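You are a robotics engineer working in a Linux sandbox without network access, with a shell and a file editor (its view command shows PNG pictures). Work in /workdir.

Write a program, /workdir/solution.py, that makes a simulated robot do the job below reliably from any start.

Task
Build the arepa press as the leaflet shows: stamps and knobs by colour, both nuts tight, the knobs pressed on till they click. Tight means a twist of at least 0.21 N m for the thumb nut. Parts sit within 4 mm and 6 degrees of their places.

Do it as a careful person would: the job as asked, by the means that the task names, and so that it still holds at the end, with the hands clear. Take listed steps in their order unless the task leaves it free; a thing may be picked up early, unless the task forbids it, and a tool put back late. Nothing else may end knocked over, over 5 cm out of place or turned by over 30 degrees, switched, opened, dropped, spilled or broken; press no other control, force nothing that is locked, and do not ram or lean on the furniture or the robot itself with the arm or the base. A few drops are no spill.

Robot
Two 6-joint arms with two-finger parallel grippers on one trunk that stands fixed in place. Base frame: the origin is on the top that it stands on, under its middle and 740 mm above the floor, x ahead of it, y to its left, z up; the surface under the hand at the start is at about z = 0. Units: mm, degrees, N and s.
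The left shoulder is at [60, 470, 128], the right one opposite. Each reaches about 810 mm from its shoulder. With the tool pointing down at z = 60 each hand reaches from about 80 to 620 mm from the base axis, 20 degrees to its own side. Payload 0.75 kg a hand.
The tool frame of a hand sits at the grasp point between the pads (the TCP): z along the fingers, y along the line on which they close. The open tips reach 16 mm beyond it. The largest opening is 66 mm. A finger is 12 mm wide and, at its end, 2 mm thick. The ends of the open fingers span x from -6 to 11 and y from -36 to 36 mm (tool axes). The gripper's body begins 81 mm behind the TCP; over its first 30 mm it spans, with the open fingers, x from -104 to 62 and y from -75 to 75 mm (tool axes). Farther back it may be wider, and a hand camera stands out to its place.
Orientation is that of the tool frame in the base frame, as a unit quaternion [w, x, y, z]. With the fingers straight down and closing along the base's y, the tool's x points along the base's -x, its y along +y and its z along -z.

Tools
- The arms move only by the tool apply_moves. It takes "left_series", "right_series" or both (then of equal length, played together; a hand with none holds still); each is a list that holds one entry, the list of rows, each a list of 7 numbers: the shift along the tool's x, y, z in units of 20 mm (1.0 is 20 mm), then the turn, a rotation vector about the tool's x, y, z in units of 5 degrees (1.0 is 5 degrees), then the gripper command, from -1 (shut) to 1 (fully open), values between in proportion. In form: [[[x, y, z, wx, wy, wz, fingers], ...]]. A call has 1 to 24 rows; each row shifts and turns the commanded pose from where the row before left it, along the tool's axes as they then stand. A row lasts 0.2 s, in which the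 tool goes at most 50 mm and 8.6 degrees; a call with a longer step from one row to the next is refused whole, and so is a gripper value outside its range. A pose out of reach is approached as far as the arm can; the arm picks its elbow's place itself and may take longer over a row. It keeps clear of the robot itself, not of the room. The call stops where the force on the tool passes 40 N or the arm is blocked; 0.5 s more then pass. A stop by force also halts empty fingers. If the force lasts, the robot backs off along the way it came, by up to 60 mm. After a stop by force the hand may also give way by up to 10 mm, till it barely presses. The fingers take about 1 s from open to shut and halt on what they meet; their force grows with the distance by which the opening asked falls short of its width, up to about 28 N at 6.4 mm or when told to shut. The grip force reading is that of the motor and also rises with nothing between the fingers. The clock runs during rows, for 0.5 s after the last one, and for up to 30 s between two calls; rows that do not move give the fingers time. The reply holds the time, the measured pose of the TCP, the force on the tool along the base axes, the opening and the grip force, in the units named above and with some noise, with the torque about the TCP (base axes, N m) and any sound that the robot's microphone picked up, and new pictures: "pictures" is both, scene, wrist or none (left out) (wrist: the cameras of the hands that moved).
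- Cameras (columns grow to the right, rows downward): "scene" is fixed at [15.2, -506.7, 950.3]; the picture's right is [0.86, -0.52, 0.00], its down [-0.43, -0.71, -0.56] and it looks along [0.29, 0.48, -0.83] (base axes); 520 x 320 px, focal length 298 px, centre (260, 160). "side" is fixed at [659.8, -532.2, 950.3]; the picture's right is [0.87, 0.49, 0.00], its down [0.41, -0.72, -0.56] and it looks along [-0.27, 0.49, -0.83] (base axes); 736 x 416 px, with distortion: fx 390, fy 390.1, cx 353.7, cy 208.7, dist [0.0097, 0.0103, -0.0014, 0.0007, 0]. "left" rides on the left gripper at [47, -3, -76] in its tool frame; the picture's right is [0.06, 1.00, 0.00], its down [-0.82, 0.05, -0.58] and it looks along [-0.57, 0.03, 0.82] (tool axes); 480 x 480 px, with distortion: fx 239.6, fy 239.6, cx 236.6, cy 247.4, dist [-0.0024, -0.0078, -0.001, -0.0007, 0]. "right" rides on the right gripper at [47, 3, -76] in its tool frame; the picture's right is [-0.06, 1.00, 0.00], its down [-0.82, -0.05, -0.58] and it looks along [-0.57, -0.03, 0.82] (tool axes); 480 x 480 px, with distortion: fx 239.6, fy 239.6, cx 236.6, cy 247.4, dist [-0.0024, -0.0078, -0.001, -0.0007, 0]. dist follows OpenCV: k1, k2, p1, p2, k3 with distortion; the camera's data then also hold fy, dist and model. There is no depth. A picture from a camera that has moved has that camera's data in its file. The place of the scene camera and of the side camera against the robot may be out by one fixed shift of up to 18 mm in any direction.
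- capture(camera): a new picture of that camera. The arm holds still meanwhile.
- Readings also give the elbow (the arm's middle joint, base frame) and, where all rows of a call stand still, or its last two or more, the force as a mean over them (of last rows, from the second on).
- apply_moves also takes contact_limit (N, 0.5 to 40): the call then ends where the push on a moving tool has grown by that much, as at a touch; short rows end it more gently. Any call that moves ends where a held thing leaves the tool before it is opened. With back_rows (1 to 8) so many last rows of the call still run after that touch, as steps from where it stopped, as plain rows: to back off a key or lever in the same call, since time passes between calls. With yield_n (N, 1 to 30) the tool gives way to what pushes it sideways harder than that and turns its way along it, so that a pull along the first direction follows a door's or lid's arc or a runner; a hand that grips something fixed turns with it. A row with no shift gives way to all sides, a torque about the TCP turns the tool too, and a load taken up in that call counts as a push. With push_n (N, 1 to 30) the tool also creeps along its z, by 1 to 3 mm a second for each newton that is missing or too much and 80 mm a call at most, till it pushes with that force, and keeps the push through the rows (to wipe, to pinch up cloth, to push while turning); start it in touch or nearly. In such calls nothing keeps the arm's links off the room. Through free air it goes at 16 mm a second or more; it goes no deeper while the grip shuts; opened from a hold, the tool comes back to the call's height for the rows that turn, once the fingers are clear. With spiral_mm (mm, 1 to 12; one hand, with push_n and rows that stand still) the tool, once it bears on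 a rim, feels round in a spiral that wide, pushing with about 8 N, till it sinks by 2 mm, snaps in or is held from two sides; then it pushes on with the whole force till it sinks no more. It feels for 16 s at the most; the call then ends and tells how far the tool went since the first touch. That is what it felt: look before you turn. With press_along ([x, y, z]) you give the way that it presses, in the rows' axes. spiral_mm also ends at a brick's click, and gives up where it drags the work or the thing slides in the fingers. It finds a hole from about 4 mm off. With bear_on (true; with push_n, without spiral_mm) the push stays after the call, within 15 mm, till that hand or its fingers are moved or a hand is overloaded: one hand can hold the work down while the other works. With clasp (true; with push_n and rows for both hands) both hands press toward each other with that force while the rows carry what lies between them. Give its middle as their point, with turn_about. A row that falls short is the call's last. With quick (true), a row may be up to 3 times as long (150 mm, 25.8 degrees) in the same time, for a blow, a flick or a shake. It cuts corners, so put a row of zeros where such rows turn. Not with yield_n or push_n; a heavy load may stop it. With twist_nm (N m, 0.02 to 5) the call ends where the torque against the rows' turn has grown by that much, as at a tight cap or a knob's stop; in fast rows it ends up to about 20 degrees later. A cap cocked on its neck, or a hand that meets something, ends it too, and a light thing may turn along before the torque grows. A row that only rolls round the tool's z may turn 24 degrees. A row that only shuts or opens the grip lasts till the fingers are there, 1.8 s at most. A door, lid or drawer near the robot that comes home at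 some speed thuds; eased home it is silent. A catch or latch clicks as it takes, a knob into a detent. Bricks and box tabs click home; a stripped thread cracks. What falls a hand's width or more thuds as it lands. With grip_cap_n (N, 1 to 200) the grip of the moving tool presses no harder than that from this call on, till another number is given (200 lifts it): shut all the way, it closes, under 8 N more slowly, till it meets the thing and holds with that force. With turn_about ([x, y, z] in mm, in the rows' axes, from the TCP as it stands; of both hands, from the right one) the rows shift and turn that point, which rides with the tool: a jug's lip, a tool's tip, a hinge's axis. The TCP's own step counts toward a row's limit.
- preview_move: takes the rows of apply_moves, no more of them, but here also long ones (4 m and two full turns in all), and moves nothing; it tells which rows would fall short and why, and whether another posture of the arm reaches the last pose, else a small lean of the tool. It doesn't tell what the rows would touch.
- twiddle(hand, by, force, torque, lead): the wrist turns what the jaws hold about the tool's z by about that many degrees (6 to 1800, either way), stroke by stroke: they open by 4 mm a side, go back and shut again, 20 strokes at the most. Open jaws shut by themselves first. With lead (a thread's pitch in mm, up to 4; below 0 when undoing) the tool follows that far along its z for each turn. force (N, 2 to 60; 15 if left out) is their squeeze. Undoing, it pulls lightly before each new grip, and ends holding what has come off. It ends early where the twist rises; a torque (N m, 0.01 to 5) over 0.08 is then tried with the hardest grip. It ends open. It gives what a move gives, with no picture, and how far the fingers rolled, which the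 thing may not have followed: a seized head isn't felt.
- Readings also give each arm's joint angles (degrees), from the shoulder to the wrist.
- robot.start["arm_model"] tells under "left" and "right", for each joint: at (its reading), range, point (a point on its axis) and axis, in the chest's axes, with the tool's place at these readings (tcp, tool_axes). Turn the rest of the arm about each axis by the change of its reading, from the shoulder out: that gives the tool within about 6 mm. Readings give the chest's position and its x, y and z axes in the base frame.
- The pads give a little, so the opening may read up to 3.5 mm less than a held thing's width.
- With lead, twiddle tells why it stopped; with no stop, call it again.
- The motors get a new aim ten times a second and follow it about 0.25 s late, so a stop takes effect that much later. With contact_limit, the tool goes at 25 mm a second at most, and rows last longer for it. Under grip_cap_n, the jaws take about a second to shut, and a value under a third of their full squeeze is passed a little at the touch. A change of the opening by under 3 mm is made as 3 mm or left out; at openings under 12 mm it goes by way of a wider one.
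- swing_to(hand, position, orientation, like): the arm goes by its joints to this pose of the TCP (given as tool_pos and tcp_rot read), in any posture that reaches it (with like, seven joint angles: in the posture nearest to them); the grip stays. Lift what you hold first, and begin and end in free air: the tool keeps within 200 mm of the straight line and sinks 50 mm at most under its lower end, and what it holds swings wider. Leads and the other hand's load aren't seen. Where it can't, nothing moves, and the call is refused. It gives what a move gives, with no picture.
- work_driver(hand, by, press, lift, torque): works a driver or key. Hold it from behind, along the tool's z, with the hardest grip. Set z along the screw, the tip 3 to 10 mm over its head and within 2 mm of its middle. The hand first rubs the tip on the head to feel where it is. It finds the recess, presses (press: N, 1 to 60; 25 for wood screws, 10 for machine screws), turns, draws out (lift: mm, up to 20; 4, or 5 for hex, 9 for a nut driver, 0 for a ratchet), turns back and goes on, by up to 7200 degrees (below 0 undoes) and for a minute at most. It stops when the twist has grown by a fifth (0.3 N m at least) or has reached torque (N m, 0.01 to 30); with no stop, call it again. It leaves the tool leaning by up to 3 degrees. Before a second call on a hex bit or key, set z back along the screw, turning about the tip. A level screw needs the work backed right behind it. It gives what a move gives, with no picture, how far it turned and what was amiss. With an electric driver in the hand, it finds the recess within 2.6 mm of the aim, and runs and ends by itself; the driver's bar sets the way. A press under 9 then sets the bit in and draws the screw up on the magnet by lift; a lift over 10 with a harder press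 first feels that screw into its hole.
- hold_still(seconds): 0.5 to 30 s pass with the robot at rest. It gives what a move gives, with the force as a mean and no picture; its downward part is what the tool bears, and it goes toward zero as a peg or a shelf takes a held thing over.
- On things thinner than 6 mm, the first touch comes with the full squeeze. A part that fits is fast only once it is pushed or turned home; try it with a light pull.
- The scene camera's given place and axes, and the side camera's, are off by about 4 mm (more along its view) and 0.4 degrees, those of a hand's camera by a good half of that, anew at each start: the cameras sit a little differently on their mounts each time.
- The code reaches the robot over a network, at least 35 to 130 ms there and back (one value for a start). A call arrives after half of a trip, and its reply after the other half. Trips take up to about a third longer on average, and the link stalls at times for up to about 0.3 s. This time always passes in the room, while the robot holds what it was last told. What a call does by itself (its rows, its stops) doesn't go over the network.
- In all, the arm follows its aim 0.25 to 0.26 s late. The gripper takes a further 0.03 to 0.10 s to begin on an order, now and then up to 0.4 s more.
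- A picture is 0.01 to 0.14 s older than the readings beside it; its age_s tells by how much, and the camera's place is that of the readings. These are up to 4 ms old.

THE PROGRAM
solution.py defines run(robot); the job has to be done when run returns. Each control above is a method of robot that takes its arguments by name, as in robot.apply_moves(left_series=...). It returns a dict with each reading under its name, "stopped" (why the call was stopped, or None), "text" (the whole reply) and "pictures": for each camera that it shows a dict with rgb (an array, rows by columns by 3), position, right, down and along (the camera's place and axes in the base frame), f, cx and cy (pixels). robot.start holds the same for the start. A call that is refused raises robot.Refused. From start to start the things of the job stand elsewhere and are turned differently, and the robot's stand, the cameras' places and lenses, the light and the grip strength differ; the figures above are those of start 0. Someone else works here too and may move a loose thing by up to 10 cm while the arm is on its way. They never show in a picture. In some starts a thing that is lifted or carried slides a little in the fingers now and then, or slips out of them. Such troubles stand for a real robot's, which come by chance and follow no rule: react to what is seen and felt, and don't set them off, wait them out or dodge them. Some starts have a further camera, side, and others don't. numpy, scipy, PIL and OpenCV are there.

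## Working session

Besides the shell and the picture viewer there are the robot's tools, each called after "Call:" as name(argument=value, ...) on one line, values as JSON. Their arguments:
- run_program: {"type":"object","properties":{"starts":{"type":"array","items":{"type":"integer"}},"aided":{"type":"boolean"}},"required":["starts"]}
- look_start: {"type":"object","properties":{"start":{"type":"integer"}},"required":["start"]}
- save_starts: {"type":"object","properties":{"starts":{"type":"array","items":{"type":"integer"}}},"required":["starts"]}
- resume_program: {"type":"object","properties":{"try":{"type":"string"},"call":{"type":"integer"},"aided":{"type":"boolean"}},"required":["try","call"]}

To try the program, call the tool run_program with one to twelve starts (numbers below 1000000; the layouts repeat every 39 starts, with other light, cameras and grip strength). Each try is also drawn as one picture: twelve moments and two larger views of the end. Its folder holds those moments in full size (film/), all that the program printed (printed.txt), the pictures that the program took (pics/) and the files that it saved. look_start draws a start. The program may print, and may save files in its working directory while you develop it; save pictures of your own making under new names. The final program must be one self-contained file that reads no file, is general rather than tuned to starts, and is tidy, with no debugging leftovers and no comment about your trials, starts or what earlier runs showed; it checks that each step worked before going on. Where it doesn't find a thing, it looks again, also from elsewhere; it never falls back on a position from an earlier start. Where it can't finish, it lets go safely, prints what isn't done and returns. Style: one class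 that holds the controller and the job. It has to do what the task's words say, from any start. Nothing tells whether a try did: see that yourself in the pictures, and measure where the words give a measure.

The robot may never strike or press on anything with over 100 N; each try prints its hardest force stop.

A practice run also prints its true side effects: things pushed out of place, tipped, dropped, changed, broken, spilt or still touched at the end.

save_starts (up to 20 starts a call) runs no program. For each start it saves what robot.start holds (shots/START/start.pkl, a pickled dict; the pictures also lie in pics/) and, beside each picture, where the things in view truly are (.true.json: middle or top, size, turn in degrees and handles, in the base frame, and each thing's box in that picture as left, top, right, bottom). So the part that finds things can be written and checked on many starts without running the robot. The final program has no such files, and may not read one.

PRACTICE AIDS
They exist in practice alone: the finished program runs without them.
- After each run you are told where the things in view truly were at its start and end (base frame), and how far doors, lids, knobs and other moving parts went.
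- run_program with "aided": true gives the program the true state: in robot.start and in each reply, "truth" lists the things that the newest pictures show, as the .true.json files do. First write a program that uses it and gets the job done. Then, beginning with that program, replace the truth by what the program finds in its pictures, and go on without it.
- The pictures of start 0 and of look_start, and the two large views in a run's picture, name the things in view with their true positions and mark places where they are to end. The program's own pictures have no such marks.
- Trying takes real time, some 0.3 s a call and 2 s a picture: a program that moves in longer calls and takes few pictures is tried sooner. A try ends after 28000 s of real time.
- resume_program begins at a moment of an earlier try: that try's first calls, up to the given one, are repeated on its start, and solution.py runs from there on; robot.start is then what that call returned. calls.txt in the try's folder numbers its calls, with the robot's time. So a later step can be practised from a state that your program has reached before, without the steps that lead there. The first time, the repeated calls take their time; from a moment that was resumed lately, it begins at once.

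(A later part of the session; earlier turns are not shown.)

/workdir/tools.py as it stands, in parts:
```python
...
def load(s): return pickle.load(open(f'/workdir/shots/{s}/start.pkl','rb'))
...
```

```bash
cd /workdir && cat src/f_job.py src/z_dev.py
```

```text
    # ------------------------------------------------------------ choosing grips

    def place_of(self, kind, slot):
        return self.bed @ pose((slot, 0, HANDLING[kind].seat))

    def grips(self, part, where, rise, floor, leans=LEANS):
        """For each hand and lean that can take or leave the part there: (cost, yaw)."""
        room = self.room(part, floor)
        options = {(hand, lean): best_grip(self.arms[hand], room, part.kind, where, lean, rise) for hand in HANDS for lean in leans}
        return {key: option for key, option in options.items() if option[1] is not None}

    def plan(self, part, slot):
        """How to carry a part toward its place: straight there, or first to a spot from which that goes better."""
        manner, place = HANDLING[part.kind], self.place_of(part.kind, slot)
        takes = self.grips(part, part.pose, 15.0, part.pose[2, 3] if part.kind != "bridge" else 0.0)
        leaves = self.grips(part, place, manner.entry - manner.seat + manner.hover[1], max(manner.seat, PLATE_Z))
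        if part.kind == "nut":
            leaves = {key: leaves[key] for key in leaves if screwing_pose(self.arms[key[0]], place[:3, 3], 0.0) is not None}
        best = self.pair(takes, leaves, place)
        if takes and leaves and (best is None or best.cost > RELAY_COST):
            for spot in self.relay_spots(part, min(takes, key=takes.get)[0], min(leaves, key=leaves.get)[0]):
                at_spot = self.grips(part, spot, 15.0, 0.0)
                first, second = self.pair(takes, at_spot, spot, False), self.pair(at_spot, leaves, place)
                if first and second and (best is None or first.cost + second.cost + RELAY_COST < best.cost):
                    best = first
                    best.cost += second.cost + RELAY_COST
        if best is None:
            raise RuntimeError(f"no way was found to carry the {part.kind}")
        return best

    @staticmethod
    def pair(takes, leaves, where, final=True):
        plans = [SimpleNamespace(cost=takes[key][0] + leaves[key][0] + (key[1] / 16) ** 2, hand=key[0], lean=key[1],
                                 take_yaw=takes[key][1], leave_yaw=leaves[key][1], where=where, final=final)
                 for key in takes if key in leaves]
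        return min(plans, key=lambda plan: plan.cost, default=None)

    def relay_spots(self, part, giver, taker):
        """A few bare spots, well apart, that both hands reach easily."""
        if part.kind == "bridge":
            return []
        spots = level_grid(110, 600, -280, 290, 0.0, 14.0).reshape(-1, 3)
        radius = max(r for piece in PROFILES[part.kind] for r, _ in piece)
        gaps = np.minimum(clearance(self.room(part), spots), [norm(self.clutter[:, :2] - spot[:2], axis=1).min() + 10 for spot in spots])
        far = np.max([norm(spots[:, :2] - self.arms[hand].shoulder[:2], axis=1) for hand in (giver, taker)], axis=0)
        costs = np.maximum(far, 470) + 1.5 * np.maximum(radius + 60 - gaps, 0)
        chosen = []
        for index in np.argsort(costs):
            if len(chosen) < 4 and gaps[index] > radius + 20 and all(norm(spots[index] - other) > 60 for other in chosen):
                chosen.append(spots[index])
        return [pose(spot) for spot in chosen]

    # ------------------------------------------------------------ measuring parts

    def local_bed(self, view):
        """The bed's pose as it lies in this view, which takes out what is left of the arm's error here; or None.

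        If the bed has moved, the map is brought up to date."""
        clear = altered(view)
        for part in self.parts:
            if part is self.held or not self.on_open_bench(part.pose[:3, 3]):
                where = view.tool @ part.in_hand if part is self.held else part.pose
                for body in BODIES[part.kind]:
                    cover(clear.free, view, carry(where, body), 5)
        bed = fit_bed(clear, self.bed, spread_of(2.5, 0.4), 7)
        self.note("bed", clear.bed_fit.count, clear.bed_fit.support, step_between(self.bed, clear.bed_fit.pose, view.tool[:3, 3]) * [1, 1, 1, 57, 57, 57])
        if bed is None:
            bed = find_moved_bed(clear, self.bed)
        if bed is not None and norm((carry(bed, LABEL_ROW) - carry(self.bed, LABEL_ROW))[:, :2], axis=1).max() > 3.5:
            self.note("BED MOVED", bed[:3, 3] - self.bed[:3, 3], degrees(heading(bed) - heading(self.bed)))
            for part in self.parts:
                if part.slot is not None:
                    part.pose = levelled(bed) @ inv(self.bed) @ part.pose
            self.bed = levelled(bed)
        return bed

    def refind_bed(self, hand):
        """Looks for the bed from travelling height."""
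        for x, y, turn, height, lean in BED_VIEWS:
            target = carry(self.bed, (x * SIDE[hand], y, 0))
            view = self.look_at(hand, target, turn_deg=turn * SIDE[hand], height=height + 40, least_lean=lean)
            if view and self.local_bed(view) is not None:
                return
        raise RuntimeError("the bed was not found")

    def measure_hold(self, part, view):
        """Measures where the held part sits in the fingers; it can slide on the pads and pivot between them."""
        bare, model = altered(view, camera=view.mount), part_model(part.kind, part.colour, "held")
        found = scan_pose([bare], part.in_hand, model, [(0, 6, 19), (2, 8, 17), (4, 10, 21), (1, 1, 3)], PINCH)
        fit = fit_pose([bare], part.in_hand, model, spread_of((3, 0.7, 3), (0.7, 2, 0.4)), (2.5, 2, 1.5), PINCH, found)
        self.note("hold", fit.count, fit.support, step_between(part.in_hand, fit.pose, PINCH) * [1, 1, 1, 57, 57, 57])
        if fit.support > 0.5:
            part.in_hand = fit.pose

    def measure_fitted(self, part, views):
        """Fits a part that lies on the bed, near its pose on the map, in views that are first anchored on the bed."""
        beds = [self.local_bed(view) for view in views]
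        views = [view if bed is None else altered(view, camera=self.bed @ inv(bed) @ view.camera) for view, bed in zip(views, beds)]
        model, pivot = part_model(part.kind, part.colour, "fitted"), part.pose[:3, 3]
        ways = [(0, 3, 7), (1, 3, 7), (2, 4, 7), (3, 8, 7), (4, 8, 7)] if part.kind == "ring" else [(0, 4, 9), (1, 4, 9), (2, 10, 21)]
        found = scan_pose(views, raised(part.pose, 2), model, ways, pivot)
        return fit_pose(views, part.pose, model, spread_of(4, 4 if part.kind == "ring" else 1), (2.5, 2, 1.5), pivot, found)

    def refind(self, part, view):
        """Updates a part that is to be taken from a view; False if the view doesn't show it near its last place."""
        if not self.on_open_bench(part.pose[:3, 3]):
            fit = self.measure_fitted(part, [view])
        elif part.kind == "bridge":
            fit = fit_bridge([view], part.pose, spread_of((5, 5, 1.5), 1))
        else:
            fit = sight_part(view, part.kind, part.colour, part.pose[:3, 3] * (1, 1, 0), (6, 6, 1.2))
            fit.support = fit.quality
        self.note("refind", fit.pose[:3, 3] - part.pose[:3, 3], fit.count, fit.support)
        if fit.support > 0.55:
            part.pose = fit.pose
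        return fit.support > 0.55

    def search(self, part):
        """Finds a part that is not where it was: first close by, then over the whole bench."""
        self.parts = [other for other in self.parts if other is not part]
        last = part.pose[:3, 3] * (1, 1, 0)
        hand = min(HANDS, key=lambda hand: norm(last - self.arms[hand].shoulder))
        views, count = [], len(self.parts)
        for shift in ((0, 0), (-90, 0), (90, 0), (0, 90), (0, -90)):
            view = self.look_at(hand, last + (*shift, 0), height=250.0)
            views += [view] if view else []
            self.take_stock(views)
            if len(self.parts) > count:
                return
        self.take_stock(self.survey())

    # ------------------------------------------------------------ taking and leaving

    def take(self, part, plan):
        """Looks at the part from above and from close by, and lifts it. False if it isn't there or isn't held."""
        hand, arm, manner = plan.hand, self.arms[plan.hand], HANDLING[part.kind]
        self.fingers[hand] = manner.opening / 33 - 1
        view = self.look_at(hand, part.pose[:3, 3]) if self.on_open_bench(part.pose[:3, 3]) else None
        found = view is None or self.refind(part, view)
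        if found:
            self.travel(hand, readings_for(arm, backed_off(grip_pose(part.kind, part.pose, plan.take_yaw, plan.lean))))
            found = self.refind(part, self.see(hand))
        if not found:
            self.search(part)
            return False
        grip = grip_pose(part.kind, part.pose, plan.take_yaw, plan.lean)
        self.glide(hand, backed_off(grip, 16))
        self.line_up(hand, grip, 0.0, manner.pinch, 1.3 if part.kind == "nut" else 2.0)
        self.note("before grip", step_between(grip, self.tool(hand), grip[:3, 3]) * [1, 1, 1, 57, 57, 57])
        self.set_fingers(hand, 0)
        self.note("gripped", self.opening(hand), self.reply[hand + "_gripper_force"])
        if not self.holds(hand, part):
            self.let_go(hand, manner.opening)
            return False
        self.held, part.in_hand = part, pinched(part.kind, inv(self.tool(hand)) @ part.pose)
        self.glide(hand, raised(self.tool(hand), 22))
        return True

    def holds(self, hand, part):
        return abs(self.opening(hand) - HANDLING[part.kind].width + 1) < 4

    def let_go(self, hand, opening, distance=62.0):
        """Takes the pressure off, opens the fingers and draws them back."""
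        self.drive(hand, [self.joints(hand)])
        self.held = None
        self.set_fingers(hand, opening)
        self.glide(hand, backed_off(self.tool(hand), distance))

    def set_down(self, part, plan):
        hand, arm = plan.hand, self.arms[plan.hand]

        def tool_at(height):
            return plan.where @ pose(UP * height, rot_z(radians(plan.leave_yaw))) @ inv(part.in_hand)

        self.travel(hand, readings_for(arm, tool_at(20)))
        self.measure_hold(part, self.see(hand))
        self.glide(hand, tool_at(-5), pace=6.0)
        part.pose = pose(carry(self.tool(hand), part.in_hand[:3, 3]) * (1, 1, 0), plan.where[:3, :3])
        self.let_go(hand, HANDLING[part.kind].opening)

    # ------------------------------------------------------------ fitting parts

    def push(self, hand, force, rows=2, **options):
        """Presses straight down with this force."""
        arm, tool = self.arms[hand], self.tool(hand)
        here, below = (forward(arm, readings_for(arm, raised(tool, height))) for height in (0, -5))
        down = here[:3, :3].T @ (below[:3, 3] - here[:3, 3])
        self.play(hand, [np.zeros(6)] * rows, push_n=force, press_along=list(map(float, down / norm(down))), **options)

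    def wiggle(self, hand, tool, radius):
        """Circles about a pose, so that a part that has caught on an edge slips home."""
        turns = np.linspace(0, 2 * pi, 11)
        poses = [pose((radius * cos(a), radius * sin(a), 0)) @ tool for a in turns] + [tool]
        self.drive(hand, [readings_for(self.arms[hand], T) for T in poses])

    def insert(self, part, plan, slot):
        """Brings the held part over its place and into it, feeling for the way in where it meets a rim."""
        hand, manner = plan.hand, HANDLING[part.kind]

        def tool_at(bed, height, aside=0.0):
            return bed @ pose((slot, aside, height), rot_z(radians(plan.leave_yaw))) @ inv(part.in_hand)

        def foot(bed):
            return carry(inv(bed) @ self.tool(hand), part.in_hand[:3, 3]) - (slot, 0, 0)

        lowered = bed_checked = False
        for _ in range(5):
            hover = tool_at(self.bed, manner.entry + manner.hover[1], manner.hover[0])
            if lowered:
                self.glide(hand, raised(self.tool(hand), manner.entry + 15 - foot(self.bed)[2]), pace=15.0)
                self.glide(hand, hover)
            else:
                self.travel(hand, readings_for(self.arms[hand], hover))
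            view = self.see(hand)
            bed = self.local_bed(view)
            if bed is None and not bed_checked:
                self.refind_bed(hand)
                lowered, bed_checked = False, True
                continue
            bed = self.bed if bed is None else bed
            lowered = norm(foot(bed)[:2] - (0, manner.hover[0])) < 15
            if not lowered:
                continue
            self.measure_hold(part, view)
            self.show(view, part, bed, slot)
            self.line_up(hand, tool_at(bed, manner.entry), 5.0, part.in_hand[:3, 3], 0.7)
            self.note("lined", foot(bed))
            self.sink(hand, 16)
            self.note("sunk", foot(bed), self.reply[hand + "_contact_force"])
            if foot(bed)[2] > manner.entry - 4:
                self.push(hand, 9, spiral_mm=4)
                self.note("spiral", foot(bed), self.reply[hand + "_contact_force"])
            if foot(bed)[2] > manner.entry - (5 if part.kind in ("nut", "knob") else 2) or norm(foot(bed)[:2]) > 5.5:
                continue
            if part.kind in ("nut", "knob"):
                return
            for _ in range(4):
                before = foot(bed)[2]
                self.glide(hand, tool_at(bed, max(manner.seat - 4, before - 45)), pace=7.0)
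                self.note("down", foot(bed), self.reply[hand + "_contact_force"])
                if part.kind == "ring" or foot(bed)[2] > max(manner.seat + 3, before - 35):
                    self.wiggle(hand, tool_at(bed, max(manner.seat - 6, foot(bed)[2] - 10)), 3.0)
                    self.note("wiggled", foot(bed), self.reply[hand + "_contact_force"])
                if foot(bed)[2] < manner.seat + 3:
                    return
        raise RuntimeError(f"the {part.kind} would not go in")

    def measure_nut(self, nut, views, height_doubt):
        """Updates where a nut sits on its post; its height shows only in views from two sides."""
        model = part_model("nut", None, "fitted")
        found = scan_pose(views, nut.pose, model, [(0, 5, 15), (1, 5, 15), (2, 2 * height_doubt, 9)], nut.pose[:3, 3])
        fit = fit_pose(views, nut.pose, model, spread_of((4, 4, height_doubt), 0.3), (2.5, 2, 1.5), start=found)
        self.note("nut", fit.count, fit.support, carry(inv(self.bed), fit.pose[:3, 3]))
        if fit.support < 0.45:
            raise RuntimeError("the nut is not on its post")
        nut.pose = pose(fit.pose[:3, 3])

    def stroke(self, hand, nut, way):
        """Grips the nut afresh and turns it, on (way 1) or off (-1), as far as the wrist goes. True if it ends tight."""
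        arm = self.arms[hand]
        end = way * (min(arm.high[5], -arm.low[5]) - radians(9))
        self.roll(hand, -end)
        self.measure_nut(nut, [self.see(hand)], 0.5)
        self.line_up(hand, screwing_pose(arm, nut.pose[:3, 3], -end), 0.0, ROLL_PINCH, 1.0)
        self.set_fingers(hand, 0)
        tight, start = False, self.joints(hand)[5]
        if self.holds(hand, nut):
            if way < 0:
                self.roll(hand, end, 12.0, -THREAD_PITCH)
            elif self.roll(hand, end, 9.0, THREAD_PITCH + 1, twist_nm=0.25):
                tight = self.tighten(hand, end + radians(3))
        nut.pose = raised(nut.pose, (start - self.joints(hand)[5]) / (2 * pi) * THREAD_PITCH)
        self.note("stroke", degrees(self.joints(hand)[5] - start), self.opening(hand), tight)
        self.set_fingers(hand, 43)
        return tight

    def tighten(self, hand, end):
        """Turns on in small steps till the twist has read tight twice running; False if the nut turns freely."""
        twists = [0.0]
        while min(twists[-2:]) < TIGHT_READING:
            if len(twists) > 14 or self.aim[hand][5] > end:
                return False
            self.roll(hand, self.aim[hand][5] + radians(3))
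            twists.append(-self.tool(hand)[:3, 2] @ self.reply[hand + "_wrist_torque"])
            self.note("twist", twists[-1], degrees(self.joints(hand)[5]))
        return True

    def screw_on(self, hand, nut, slot):
        """Runs a nut that has been put on its post down the thread, till it is tight on the bridge."""
        place = self.place_of("nut", slot)
        nut.pose = raised(place, THREAD_LENGTH)
        self.glide(hand, backed_off(screwing_pose(self.arms[hand], nut.pose[:3, 3], self.joints(hand)[5]), 12))
        for _ in range(24):
            if self.stroke(hand, nut, 1):
                views = [self.see(hand)]
                self.roll(hand, self.aim[hand][5] - np.sign(self.aim[hand][5]) * radians(150))
                self.measure_nut(nut, views + [self.see(hand)], 3.0)
                if nut.pose[2, 3] < place[2, 3] + 3:
                    self.glide(hand, backed_off(self.tool(hand)))
                    return
                while nut.pose[2, 3] < place[2, 3] + THREAD_LENGTH + 1:
                    self.stroke(hand, nut, -1)
        raise RuntimeError("the nut would not screw on")

    def press_on(self, hand):
        """Presses the held knob home, harder each time, till it is heard to click."""
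        for force in (18, 25, 30, 30):
            if not self.snapped:
                self.push(hand, force, 8)
                self.note("pressed", self.tool(hand)[2, 3], self.reply[hand + "_contact_force"])
        if not self.snapped:
            raise RuntimeError("the knob would not click")

    def is_home(self, part, plan, slot):
        """Checks by eye, in doubt from a second side too, that the part sits in its place."""
        place, views = self.place_of(part.kind, slot), [self.see(plan.hand)]
        for second_look in (False, True):
            part.pose = place
            fit = self.measure_fitted(part, views)
            off = (inv(place) @ fit.pose)[:3, 3]
            self.note("home", fit.count, fit.support, off, tilt_deg(fit.pose))
            self.show(views[-1], part, self.bed, slot, fit.pose)
            if part.kind != "ring" or (fit.support > 0.5 and off[2] < (0.8 if second_look else 0.2) and norm(off[:2]) < 3.2):
                return True
            if not second_look:
                view = self.look_at(plan.hand, place[:3, 3], turn_deg=35.0 * SIDE[plan.hand], height=125.0, least_lean=30)
                views += [view] if view else []
        part.pose = fit.pose
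        return False

    def carry_on(self, kind, colour, slot):
        """Moves a part of this kind one stage on; True once it sits in its place."""
        loose = [part for part in self.stock(kind, colour) if part.slot is None]
        if not loose:
            self.take_stock(self.survey())
            return False
        part = min(loose, key=lambda part: (bool(self.on_open_bench(part.pose[:3, 3])), abs(carry(inv(self.bed), part.pose[:3, 3])[0] - 4 * slot)))
        plan = self.plan(part, slot)
        self.note("PLAN", kind, colour, slot, part.pose[:3, 3], plan.hand, plan.lean, round(plan.cost, 1), plan.final)
        if not self.take(part, plan):
            return False
        if not plan.final:
            self.set_down(part, plan)
            return False
        self.snapped = False
        self.insert(part, plan, slot)
        if kind == "knob":
            self.press_on(plan.hand)
        self.let_go(plan.hand, HANDLING[kind].opening, 15.0 if kind == "nut" else 62.0)
        if kind == "nut":
            self.screw_on(plan.hand, part, slot)
        if not self.is_home(part, plan, slot):
            return False
        part.slot = slot
        return True

    def recover(self):
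        """After a mishap: puts a held part back where it came from, or looks for one that has been lost."""
        hand, part = self.busy_hand, self.held
        if part and self.holds(hand, part):
            options = self.grips(part, part.pose, 15.0, 0.0, (round(tilt_deg(part.in_hand @ pose(R=rot_x(pi)))),))
            yaw = next((yaw for (other, _), (_, yaw) in options.items() if other == hand), 0.0)
            self.set_down(part, SimpleNamespace(hand=hand, where=part.pose, leave_yaw=yaw))
        elif part:
            self.held, part.pose = None, pose(self.tool(hand)[:3, 3] * (1, 1, 0))
            self.search(part)

    def fit_part(self, kind, colour, slot):
        for _ in range(7):
            try:
                if self.carry_on(kind, colour, slot):
                    return
            except RuntimeError as trouble:
                self.note("TROUBLE", trouble)
                self.recover()
        raise RuntimeError(f"the {kind} could not be fitted")

    def prepare(self):
        views = self.survey()
        self.take_stock(views)
        self.clutter = find_clutter(views)

    def build(self):
        self.prepare()
        for step in STEPS:
            self.fit_part(*step)


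RELAY_COST = 4.0
THREAD_PITCH, THREAD_LENGTH = 1.25, 7.5
TIGHT_READING = 0.38  # N m: the 0.21 asked for, the wrist's own friction, and a margin
STEPS = ([("ring", None, x) for x in POCKET_X] + [("stamp", colour, x) for colour, x in zip(COLOURS, POCKET_X)]
         + [("sleeve", None, x) for x in POST_X] + [("bridge", None, 0.0)] + [("nut", None, x) for x in POST_X]
         + [("knob", colour, x) for colour, x in zip(COLOURS, POCKET_X)])

import pickle, os, sys, traceback, time, copy
np.set_printoptions(suppress=True,precision=1,linewidth=250)
class Proxy:
    def __init__(s,r): s.r=r; s.start=r.start; s.Refused=r.Refused; s.log=[]; s.n=0; s.truth={}
    def __getattr__(s,k):
        def f(**a):
            o=getattr(s.r,k)(**a); s.n+=1
            s.log.append((k,a,{x:y for x,y in o.items() if x!='pictures'}))
            if o.get('truth'): s.truth=o['truth']
            extra=[l[:200] for l in o['text'].split('\n') if l and not l.startswith(('left_','right_','chest','time','left joints','right joints','picture','truth','stops so far')) and '.png' not in l]
            if extra: print('   !!',s.n,k,*extra,file=NOTES,flush=True)
            return o
        return f
class Dev(PressBuilder):
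    def note(s,*a): print('  ',s.robot.n,*[round(float(x),2) if isinstance(x,(float,np.floating)) else x for x in a],file=NOTES,flush=True)
    def show(s,view,part,bed,slot,T=None):
        if T is None: T=view.tool@part.in_hand if part is s.held else part.pose
        B=[t for t in s.robot.truth if 'bed' in t['name']]
        if B:
            B=pose(B[0]['centre'],rot_z(radians(B[0]['yaw'])))@pose((0,2,-52)); c=carry(inv(bed)@T,(0,0,BODIES[part.kind][-1][:,2].max()/2))
            for t in s.robot.truth:
                p=carry(inv(B),t['centre'])
                if part.kind in t['name'] and norm((p-c)[:2])<30: s.note('    est',c-(slot,0,0),'true',p-(slot,0,0),'tilt',t['tilt'],round(t['yaw']-degrees(heading(B))) if part.kind=='bridge' else '')
    def see(s,hand):
        v=super().see(hand); v.n=s.robot.n
        META.append(dict(n=v.n,tag=sys._getframe(1).f_code.co_name,hand=hand,joints=v.joints,tool=v.tool,mount=v.mount,opening=v.opening,bed=s.bed,truth=s.robot.truth,step=STEP,
             parts=copy.deepcopy(s.parts),held=[i for i,p in enumerate(s.parts) if p is s.held])); return v
    def recover(s):
        if s.held and not s.holds(s.busy_hand,s.held):
            s.note('DROP',s.held.kind,s.tool(s.busy_hand)[:3,3]); p=s.held; s.held=None; s.parts=[q for q in s.parts if q is not p]; s.set_fingers(s.busy_hand,66); s.lost=p; s.save(50)
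            s.look_at(s.busy_hand,s.tool(s.busy_hand)[:3,3]*(1,1,0),height=250.); s.survey(); raise ValueError('dropped')
        super().recover()
    def save(s,i):
        d={k:v for k,v in vars(s).items() if k not in('robot','reply')}; d['step']=i; d['n']=s.robot.n
        pickle.dump(d,open(f'state{i:02d}.pkl','wb')); s.note('STATE',i,'t',s.reply['time_s'],'real',round(time.time()-T0))
def run(robot):
    global NOTES,META,STEP,T0; NOTES=open('notes.txt','w'); META=[]; STEP=-1; T0=time.time(); P=Proxy(robot)
    try:
        if RESUME:
            d=pickle.load(open(RESUME,'rb')); b=Dev.__new__(Dev); b.robot=P; b.reply=robot.start; first=d.pop('step'); P.n=d.pop('n'); b.snapped=False; vars(b).update(d)
        else:
            b=Dev(P); b.prepare(); first=0
            b.note('found',len(b.parts),b.leaflet is not None,len(b.fixes))
        for STEP in range(first,LAST):
            b.save(STEP)
            if STEP not in SKIP: b.fit_part(*STEPS[STEP])
        b.save(LAST); AFTER(b); print('all steps done')
    except Exception: traceback.print_exc(file=NOTES); print('failed in step',STEP,repr(sys.exc_info()[1])); NOTES.flush()
    pickle.dump((robot.start,P.log),open('log.pkl','wb')); pickle.dump(META,open('meta.pkl','wb'))
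RESUME=None; LAST=17; SKIP=()
def AFTER(b): b.park(b.busy_hand)
```

```bash
cd /workdir && cat dv.py nt && cat mock.py && for s in 12 15 16 17; do grep -n -A6 "left the tool\|DROP" runs/018_start$s/notes.txt | cut -c1-250 | head -12; done
```

```text
"offline helpers"
import pickle, sys, time, glob
from PIL import Image
open('/workdir/tmp/all.py','w').write(''.join(open(f).read() for f in sorted(glob.glob('/workdir/src/[a-f]_*.py')))); exec(compile(open('/workdir/tmp/all.py').read(),'/workdir/tmp/all.py','exec'))
np.set_printoptions(suppress=True,precision=2,linewidth=200)
def sheet(ims, cols, fn='tmp/a.png', scale=1):
    h=max(i.shape[0] for i in ims); w=max(i.shape[1] for i in ims); cols=min(cols,len(ims))
    S=np.zeros(((len(ims)+cols-1)//cols*h,cols*w,3),np.uint8)
    for k,i in enumerate(ims): S[k//cols*h:k//cols*h+i.shape[0],k%cols*w:k%cols*w+i.shape[1]]=np.clip(i,0,255)
    if scale!=1: S=cv2.resize(S,None,fx=scale,fy=scale,interpolation=cv2.INTER_CUBIC if scale>1 else cv2.INTER_AREA)
    Image.fromarray(S).save(fn)
def draw(view,T,edges,k=1,im=None,col=(255,0,255),mask=None):
    if im is None: im=cv2.resize(np.clip(view.rgb,0,255).astype(np.uint8),None,fx=k,fy=k,interpolation=cv2.INTER_CUBIC)
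    for look,p,uv,n in edges_in_view(view,T,edges):
        for u in ((uv+.5)*k-.5): cv2.circle(im,(int(round(u[0])),int(round(u[1]))),0 if k<2 else 1,col,-1)
    return im
def mount_shift(st,h):
    v=make_view(st['pictures'][h],read_pose(st,h)); v.camera=v.mount
    f=fit_pose([v],np.eye(4),lambda *_:finger_edges(st[h+'_opening']),spread_of(2.5,.01),(14,9,6,4,2),v.mount[:3,3])
    return inv(f.pose),f.support
def view_of(S,o,h):
    v=make_view(o['pictures'][h],read_pose(o,h)); v.mount=S.shift[h]@v.mount; v.hand=h; v.joints=read_joints(S.arms[h],o,h)
    v.tool=true_pose(S.arms[h],v.joints); v.camera=v.tool@v.mount; v.opening=o[h+'_opening']; hide_fingers(v,v.tool,v.opening); v.fix=None; return v
def setup(st,L,verbose=False):
    S=SimpleNamespace(arms={h:make_arm(st['arm_model'][h],np.array([0,0,128.])) for h in('left','right')},shift={},st=st,L=L)
    for h in S.arms:
        S.shift[h],sup=mount_shift(st,h)
        if verbose: print('mount',S.shift[h][:3,3],round(sup,2),end=' ')
    S.V=V=[view_of(S,o,h) for h,T,tag,o in L if tag=='survey']
    for v in V:
        find_bed(v)
    n0=sum(v.fix is not None for v in V)
    for it in range(2):
        S.bed=calibrate(S.arms,[v.fix for v in V if v.fix])
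        for v in V: v.tool=true_pose(S.arms[v.hand],v.joints); v.camera=v.tool@v.mount
        if it==0:
            for v in V: v.fix=None; fit_bed(v,S.bed,spread_of(3,.6),7)
    if verbose: print(n0,' '.join(f'{v.bed_fit.count}:{v.bed_fit.support*100:.0f}' for v in V))
    return S
def truth_in(S):
    "true things in my frame"
    tr=S.st['truth'][0]; B=pose(tr['centre'],rot_z(radians(tr['yaw'])))@pose((0,2,-52)); D=S.bed@inv(B)
    return [(t['name'],carry(D,t['centre']),t) for t in S.st['truth']]
def top(v,T,z,w,k,img=None):
    X,Y=np.meshgrid(np.arange(-w,w,1/k),np.arange(w,-w,-1/k)); return sample(v.rgb if img is None else img,project(v,carry(T,np.stack([X,Y,z+0*X],-1))),cv2.INTER_CUBIC)
def survey_of(s):
    st,L=pickle.load(open(f'runs/007_start{s}/log.pkl','rb')); return setup(st,L)
import json
def load_views(run):
    "all pictures of a run as views with their meta"
    M=pickle.load(open(f'/workdir/runs/{run}/meta.pkl','rb')); st,L=pickle.load(open(f'/workdir/runs/{run}/log.pkl','rb'))
    F=[f for f in sorted(glob.glob(f'/workdir/runs/{run}/pics/*.png'),key=lambda f:int(f.split('/')[-1].split('_')[0])) if not f.split('/')[-1].startswith('000')]
    F=F[len(F)-len(M):]
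    out={}
    for f,m in zip(F,M): out[m['n']]=SimpleNamespace(f=f,**m)
    return out
def view_from(m):
    pic=json.load(open(m.f[:-4]+'.json')); pic['rgb']=np.array(Image.open(m.f))[...,:3]
    v=make_view(pic,np.eye(4)); v.hand=m.hand; v.joints=m.joints; v.mount=m.mount; v.tool=m.tool; v.camera=v.tool@v.mount; v.opening=m.opening; v.fix=None
    hide_fingers(v,v.tool,v.opening); return v
def crop(im,c,w,k):
    x,y=(np.array(c)*k).astype(int); w=int(w*k); P=np.pad(im,((w,w),(w,w),(0,0))); return P[y:y+2*w,x:x+2*w]
#!/bin/bash
# nt RUN_start from_state to_state [extra grep -v patterns]
d=$1; a=$2; b=$3; shift 3
sed -n "/STATE $a t/,/STATE $b t/p" /workdir/runs/$d/notes.txt | grep -v -e line_up -e "before grip" "${@/#/-e}" | sed 's/  */ /g; s/apply_moves //; s/; the commanded pose is now the measured one//' | cut -c1-${W:-260}
from dv import *
import traceback,os,copy
class Fake:
    class Refused(Exception): pass
    def __init__(s,st):
        s.start=st; s.arms={h:make_arm(st['arm_model'][h],np.array([0,0,128.])) for h in HANDS}; s.C={h:read_pose(st,h) for h in HANDS}; s.o={k:v for k,v in st.items() if k!='pictures'}; s.t=0; s.n=0; s.width=0; s.trace=[]
    def apply_moves(s,**a):
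        for h in HANDS:
            if h+'_series' in a:
                rows=a[h+'_series'][0]; assert 1<=len(rows)<=24
                for r in rows:
                    assert norm(r[:3])*20<=50 and (norm(r[3:6])*5<=8.6 or norm(r[:5])<1e-9 and abs(r[5])*5<=24) and -1<=r[6]<=1,r
                    s.C[h]=s.C[h]@pose(np.array(r[:3])*20,rot(np.radians(np.array(r[3:6])*5))); s.t+=.2
                    j=inverse(s.arms[h],s.C[h]); assert j is not None,'out of reach'
                    s.check(h,j)
                s.t+=.5; s.n+=1; arm=s.arms[h]; j=j-s.b.lag[h]; T=forward(arm,j)
                J=np.zeros(7); J[JOINTS]=np.degrees(j*arm.sign+arm.zero); q=Rotation.from_matrix(T[:3,:3]).as_quat()
                s.o={**s.o,h+'_joint angles':J,h+'_tool_pos':T[:3,3],h+'_tcp_rot':q[[3,0,1,2]],h+'_opening':max((r[6]+1)*33,s.width-1 if r[6]<-.9 else 0),'stopped':None,'text':'click','time_s':s.t}
        return s.o
    def twiddle(s,**a): s.t+=30; return {**s.o,'stopped':'tight'}
    def check(s,h,j):
        b=s.b; T=true_pose(b.arms[h],j-b.lag[h]); P=carry(T,hand_points(s.o[h+'_opening'] if not b.held else HANDLING[b.held.kind].width))
        g=clearance(b.room(b.now),P).min()
        if g<b.least[0]: b.least=(round(g),s.n)
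        if b.held and carry(T@b.held.in_hand,(0,0,0))[2]>150:
            g=clearance(b.room(b.now),carry(T@b.held.in_hand,part_points(b.held.kind))).min()
            if g<b.least[0]: b.least=(round(g),s.n,'load')
class Mock(PressBuilder):
    def note(s,*a):
        if a[0]=='PLAN': print(f'{a[1][:3]}{a[5][0]}{a[6]}:{a[7]}{"" if a[8] else "R"}',end=' ')
        if a[0]=='TROUBLE': print(a,end=' ')
    def show(s,*a): pass
    def see(s,h): s.play(h,[np.zeros(6)]); return SimpleNamespace(tool=s.tool(h))
    def refind(s,p,v): s.now=p; s.robot.width=HANDLING[p.kind].width; return True
    def local_bed(s,v): return s.bed
    def measure_hold(s,p,v): pass
    def measure_fitted(s,p,v): return SimpleNamespace(pose=p.pose,support=1,count=50)
def world(n):
    f=f'tmp/world{n}.pkl'
    if not os.path.exists(f):
        S=survey_of(n); r=Fake(S.st); b=Mock(r); b.arms=S.arms; b.bed=S.bed; b.take_stock(S.V); pickle.dump(({k:v for k,v in S.st.items() if k!='pictures'},S.arms,b.bed,b.leaflet,b.parts,find_clutter(S.V)),open(f,'wb'))
    st,arms,bed,leaflet,parts,clutter=pickle.load(open(f,'rb')); r=Fake(st); b=r.b=Mock(r); b.arms,b.bed,b.leaflet,b.parts,b.clutter=arms,bed,leaflet,parts,clutter; b.now=None; b.least=(99,)
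    return r,b
if __name__=='__main__':
  for n in map(int,sys.argv[1:]):
    r,b=world(n); t0=time.time(); print(f'\n{n} ({len(b.parts)}):',end=' ')
    b.park('left'); b.park('right')
    for step in STEPS:
        b.least=(99,)
        try: b.fit_part(*step)
        except Exception as e: print('FAIL',step,repr(e),traceback.format_exc().split('\n')[-8:-2] if not isinstance(e,RuntimeError) else ''); break
        if b.least[0]<6: print('gap',b.least,end=' ')
    print('| calls',r.n,'sim',round(r.t),'cpu',round(time.time()-t0))
33:   !! 100 apply_moves stopped in row 7 (left hand): the held thing left the tool; the commanded pose is now the measured one
34:   100 TROUBLE the left hand was stopped on its way: stopped in row 7 (left hand): the held thing left the tool; the commanded pose is now the measured one
35:   100 DROP ring [494.8 113.9 167.7]
36-   101 STATE 50 t 226.3 real 233
37-Traceback (most recent call last):
38-  File "solution.py", line 1542, in fit_part
39-    if self.carry_on(kind, colour, slot):
40-       ~~~~~~~~~~~~~^^^^^^^^^^^^^^^^^^^^
41-  File "solution.py", line 1514, in carry_on
--
49:RuntimeError: the left hand was stopped on its way: stopped in row 7 (left hand): the held thing left the tool; the commanded pose is now the measured one
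50-
17:   !! 88 apply_moves stopped in row 7 (right hand): the held thing left the tool; the commanded pose is now the measured one
18:   88 TROUBLE the right hand was stopped on its way: stopped in row 7 (right hand): the held thing left the tool; the commanded pose is now the measured one
19:   88 DROP ring [272.8  83.2 156.5]
20-   89 STATE 50 t 202.0 real 195
21-Traceback (most recent call last):
22-  File "solution.py", line 1542, in fit_part
23-    if self.carry_on(kind, colour, slot):
24-       ~~~~~~~~~~~~~^^^^^^^^^^^^^^^^^^^^
25-  File "solution.py", line 1517, in carry_on
--
33:RuntimeError: the right hand was stopped on its way: stopped in row 7 (right hand): the held thing left the tool; the commanded pose is now the measured one
34-
10:   !! 69 apply_moves stopped in row 6 (left hand): the held thing left the tool; the commanded pose is now the measured one
11:   69 TROUBLE the left hand was stopped on its way: stopped in row 6 (left hand): the held thing left the tool; the commanded pose is now the measured one
12:   69 DROP ring [350.3 178.5 163.1]
13-   70 STATE 50 t 155.4 real 155
14-Traceback (most recent call last):
15-  File "solution.py", line 1542, in fit_part
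16-    if self.carry_on(kind, colour, slot):
17-       ~~~~~~~~~~~~~^^^^^^^^^^^^^^^^^^^^
18-  File "solution.py", line 1514, in carry_on
--
26:RuntimeError: the left hand was stopped on its way: stopped in row 6 (left hand): the held thing left the tool; the commanded pose is now the measured one
27-
178:   !! 283 apply_moves stopped in row 5 (right hand): the held thing left the tool; the commanded pose is now the measured one
179:   283 TROUBLE the right hand was stopped on its way: stopped in row 5 (right hand): the held thing left the tool; the commanded pose is now the measured one
180:   283 DROP stamp [278.   10.7 212.1]
181-   284 STATE 50 t 617.4 real 695
182-Traceback (most recent call last):
183-  File "solution.py", line 1542, in fit_part
184-    if self.carry_on(kind, colour, slot):
185-       ~~~~~~~~~~~~~^^^^^^^^^^^^^^^^^^^^
186-  File "solution.py", line 1517, in carry_on
--
194:RuntimeError: the right hand was stopped on its way: stopped in row 5 (right hand): the held thing left the tool; the commanded pose is now the measured one
195-
```

```bash
cd /workdir && ls runs/018_start12 runs/018_start12/film | head -60; python -c "
import pickle
m=pickle.load(open('runs/018_start12/meta.pkl','rb'))
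for t in m[-1]['truth']: print(t)
" | cut -c1-330
```

```text
runs/018_start12:
calls.txt
film
film.png
log.pkl
meta.pkl
notes.txt
pics
printed.txt
solution.py
state00.pkl
state01.pkl
state50.pkl

runs/018_start12/film:
00_0s.png
01_23s.png
02_46s.png
03_71s.png
04_90s.png
05_112s.png
06_147s.png
07_188s.png
08_220s.png
09_262s.png
10_310s.png
11_351s.png
{'name': 'arepa press bed', 'centre': [418.0, -120.0, 52.0], 'size': [364.0, 108.0, 104.0], 'yaw': -90.0, 'tilt': 0, 'foot_top_z': [0.0, 104.0]}
{'name': 'mould ring', 'centre': [442.0, -557.0, 14.0], 'size': [56.0, 56.0, 28.0], 'yaw': -38.0, 'tilt': 0, 'foot_top_z': [0.0, 28.0]}
{'name': 'yellow dough stamp', 'centre': [288.0, -562.0, 56.0], 'size': [48.0, 48.0, 112.0], 'yaw': -52.0, 'tilt': 0, 'foot_top_z': [0.0, 112.0]}
{'name': 'mould ring', 'centre': [421.0, -12.0, 29.0], 'size': [56.0, 56.0, 28.0], 'yaw': -166.0, 'tilt': 0, 'foot_top_z': [15.0, 43.0]}
{'name': 'red dough stamp', 'centre': [197.0, 279.0, 56.0], 'size': [48.0, 48.0, 112.0], 'yaw': 133.0, 'tilt': 0, 'foot_top_z': [0.0, 112.0]}
{'name': 'mould ring', 'centre': [270.0, -416.0, 14.0], 'size': [56.0, 56.0, 28.0], 'yaw': 64.0, 'tilt': 0, 'foot_top_z': [0.0, 28.0]}
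{'name': 'green dough stamp', 'centre': [380.0, -387.0, 56.0], 'size': [48.0, 48.0, 112.0], 'yaw': 39.0, 'tilt': 0, 'foot_top_z': [0.0, 112.0]}
{'name': 'mould ring', 'centre': [483.0, 103.0, 14.0], 'size': [56.0, 56.0, 28.0], 'yaw': -94.0, 'tilt': 0, 'foot_top_z': [0.0, 28.0]}
{'name': 'blue dough stamp', 'centre': [367.0, 228.0, 56.0], 'size': [48.0, 48.0, 112.0], 'yaw': 43.0, 'tilt': 0, 'foot_top_z': [0.0, 112.0]}
{'name': 'guide bridge', 'centre': [210.0, -101.0, 14.0], 'size': [360.0, 34.0, 12.0], 'yaw': 78.0, 'tilt': 31, 'foot_top_z': [0.0, 28.0]}
{'name': 'spacer sleeve', 'centre': [327.0, 66.0, 28.0], 'size': [24.0, 24.0, 55.0], 'yaw': 6.0, 'tilt': 0, 'foot_top_z': [0.0, 55.0]}
{'name': 'spacer sleeve', 'centre': [464.0, -453.0, 28.0], 'size': [24.0, 24.0, 55.0], 'yaw': 175.0, 'tilt': 0, 'foot_top_z': [0.0, 55.0]}
{'name': 'yellow palm knob', 'centre': [520.0, 214.0, 15.0], 'size': [38.0, 38.0, 30.0], 'yaw': -92.0, 'tilt': 0, 'foot_top_z': [0.0, 30.0]}
{'name': 'red palm knob', 'centre': [627.0, -489.0, 15.0], 'size': [38.0, 38.0, 30.0], 'yaw': -35.0, 'tilt': 0, 'foot_top_z': [0.0, 30.0]}
{'name': 'green palm knob', 'centre': [672.0, 158.0, 15.0], 'size': [38.0, 38.0, 30.0], 'yaw': -105.0, 'tilt': 0, 'foot_top_z': [0.0, 30.0]}
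{'name': 'blue palm knob', 'centre': [473.0, -373.0, 15.0], 'size': [38.0, 38.0, 30.0], 'yaw': -86.0, 'tilt': 0, 'foot_top_z': [0.0, 30.0]}
```

View /workdir/runs/018_start12/film.png

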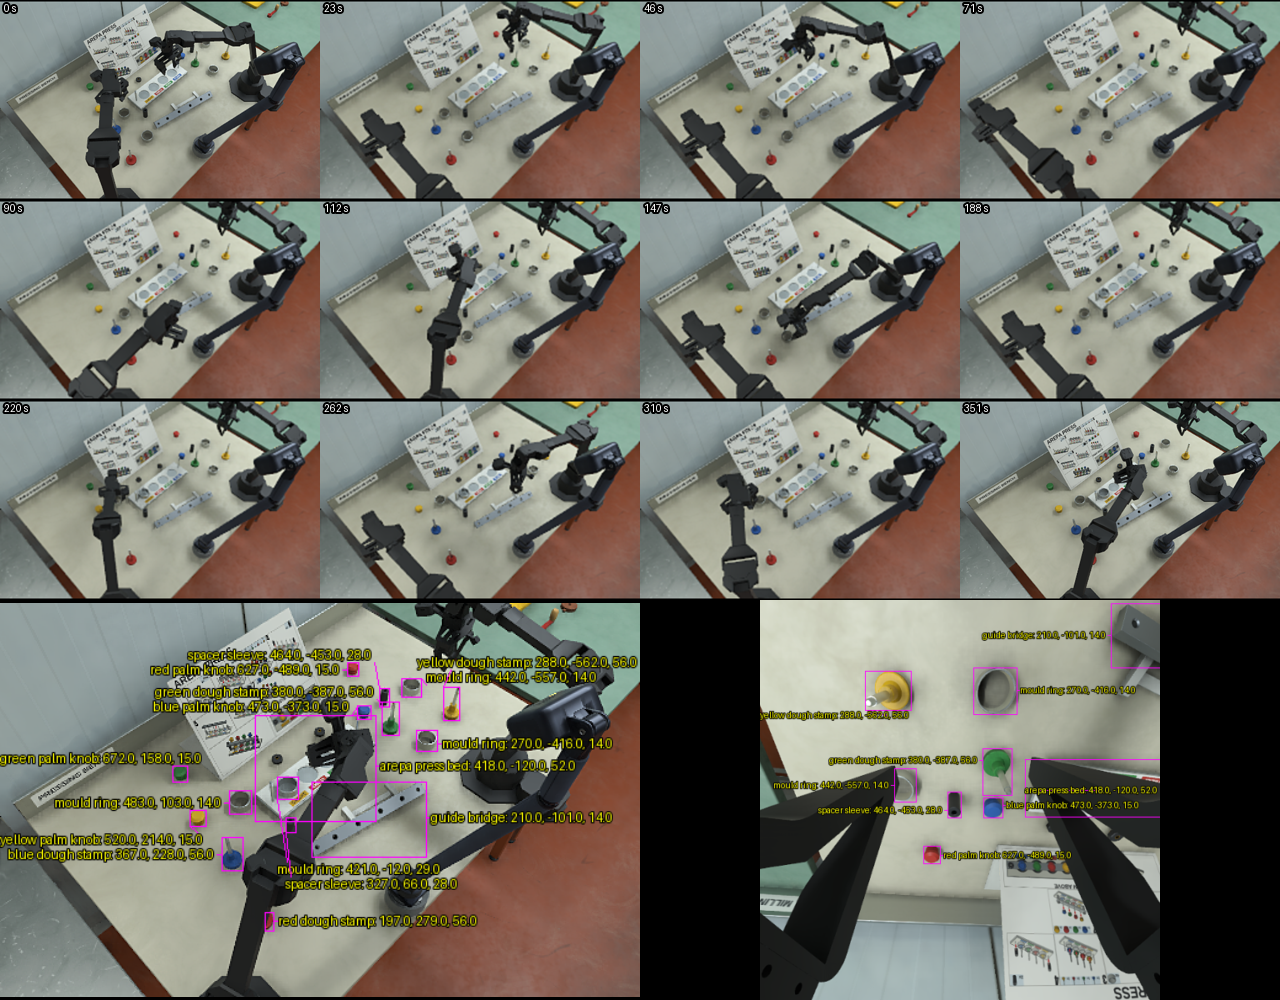

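```bash
cd /workdir && for s in 13 23; do echo == $s; grep -n -B7 -A2 "not on its post" runs/018_start$s/notes.txt | grep -v line_up | sed 's/  */ /g' | cut -c1-160 | head -14; done; grep -h " nut [0-9]" runs/018_start*/notes.txt | awk '{print $3, $4}' | sort -k2 -n | awk '{printf "%s:%s ", $1,$2}'
```

```text
== 13
325- !! 456 apply_moves stopped in row 21 (left hand): the torque grew by the amount asked; the commanded pose is now the measured one
326- 457 twist 0.28 12.75
327- 458 twist 0.46 15.1
328- 459 twist 0.54 17.46
329- 459 stroke 183.39 27.8 True
330- 463 nut 219 0.4 [-160.8 -0.9 89.9]
331: 463 TROUBLE the nut is not on its post
332- 463 PLAN nut None -162.0 [421.2 120.1 89.7] left 0 0.3 True
333- 466 bed 106 0.97 [-0.3 0.2 0. -0.1 0. 0. ]
== 23
398- 566 twist 0.2 32.83
399- 567 twist 0.18 35.41
400- 568 twist 0.34 38.03
401- 569 twist 0.44 41.13
402- 570 twist 0.51 43.75
403- 570 stroke 209.72 27.6 True
404- 574 nut 217 0.44 [162. -0. 88.2]
405: 574 TROUBLE the nut is not on its post
406- 574 PLAN nut None 162.0 [ 381.8 -292.4 89.8] right 0 0.2 True
407- 576 bed 102 0.94 [-0.5 0.3 0.4 -0. 0. -0. ]
61:0.1 219:0.4 217:0.44 219:0.47 207:0.51 209:0.51 105:0.54 28:0.54 111:0.55 215:0.56 212:0.58 111:0.59 110:0.6 111:0.6 110:0.61 211:0.61 23:0.61 108:0.62 111:0.63 110:0.64 111:0.64 111:0.64 109:0.66 110:0.66 112:0.66 105:0.67 110:0.67 104:0.68 110:0.68 111:0.68 112:0.68 112:0.68 82:0.68 109:0.69 110:0.69 110:0.7 110:0.7 112:0.7 100:0.71 107:0.71 110:0.71 109:0.72 110:0.73 112:0.73 26:0.73 109:0.74 109:0.74 109:0.74 111:0.74 111:0.74 111:0.74 102:0.75 110:0.75 111:0.75 111:0.75 110:0.76 111:0.76 111:0.77 102:0.78 102:0.78 33:0.79 109:0.8 109:0.8 109:0.81 103:0.82 108:0.82 112:0.83 101:0.84 100:0.88 101:0.9 13:1.0 
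```

```bash
cd /workdir && grep -c "BED MOVED" runs/01[0-8]_*/notes.txt | grep -v ":0"; grep -h "BED MOVED" runs/01[0-8]_*/notes.txt | sed 's/  */ /g' | head -20; echo; grep " refind " runs/01[0-8]_*/notes.txt | awk '$NF<0.56' | sed 's/  */ /g' | cut -c1-120; python - <<'E'
import pickle,glob,numpy as np
for d in sorted(glob.glob('/workdir/runs/018_*')):
    M=pickle.load(open(d+'/meta.pkl','rb')); last={}
    out=[]
    for m in M:
        for t in m['truth']:
            if 'bed' in t['name']:
                c=np.array(t['centre'][:2]); 
                if 'b' in last and np.linalg.norm(c-last['b'])>2.5: out.append((m['n'],m['step'],(c-last['b']).tolist()))
                last['b']=c
    print(d[-7:],len(M),M[-1]['step'],out)
E
```

```text
runs/018_start14/notes.txt:3
runs/018_start19/notes.txt:1
runs/018_start20/notes.txt:2
 382 BED MOVED [ 8.9 -2.4 1.6] -4.19
 483 BED MOVED [11.3 7.9 -0.5] -4.04
 544 BED MOVED [-8.2 1.6 0.4] 2.18
 490 BED MOVED [-4.1 1.9 -0.6] 1.11
 510 BED MOVED [3.5 1. 0.3] -1.05
 634 BED MOVED [-2.3 -1.3 0.9] -1.01

runs/011_start0/notes.txt: 118 refind [ 0.1 -0.8 -2.8] 0.08
runs/012_start0/notes.txt: 364 refind [1.1 0.1 0.1] 35 0.34
runs/012_start3/notes.txt: 126 refind [ 0. 0. -1.6] 64 0.0
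runs/018_start12/notes.txt: 88 refind [ 0. 0. -0.8] 64 0.0
runs/018_start14/notes.txt: 382 refind [ 4.1 -3.4 3.3] 79 0.11
runs/018_start17/notes.txt: 104 refind [0. 0. 2.9] 64 0.0
runs/018_start18/notes.txt: 93 refind [ 1.9 1.6 -1.1] 64 0.06
runs/018_start18/notes.txt: 112 refind [-4.4 0.1 -0.3] 64 0.08
runs/018_start18/notes.txt: 131 refind [-0.2 0.4 -0.7] 64 0.06
runs/018_start21/notes.txt: 449 refind [-0.6 3.7 -0. ] 30 0.5
runs/018_start21/notes.txt: 524 refind [-2.6 1.6 -0.4] 54 0.24
runs/018_start21/notes.txt: 597 refind [-0.8 2.3 0.2] 30 0.53
runs/018_start21/notes.txt: 670 refind [-1.3 2.6 0.2] 30 0.47
runs/018_start21/notes.txt: 743 refind [-1.6 2.8 0.2] 30 0.53
runs/018_start21/notes.txt: 818 refind [-2.6 1.7 -0.4] 51 0.27
start12 66 1 []
start13 127 11 []
start14 157 11 [(379, 11, [11.0, 7.0]), (528, 11, [-6.0, 1.0])]
start15 62 0 []
start16 59 0 []
start17 99 7 []
start18 43 0 []
start19 144 16 [(476, 11, [-3.0, 2.0])]
start20 135 16 [(466, 11, [3.0, 1.0])]
start21 304 12 []
start22 32 0 []
start23 141 12 [(586, 12, [-5.0, -1.0])]
```

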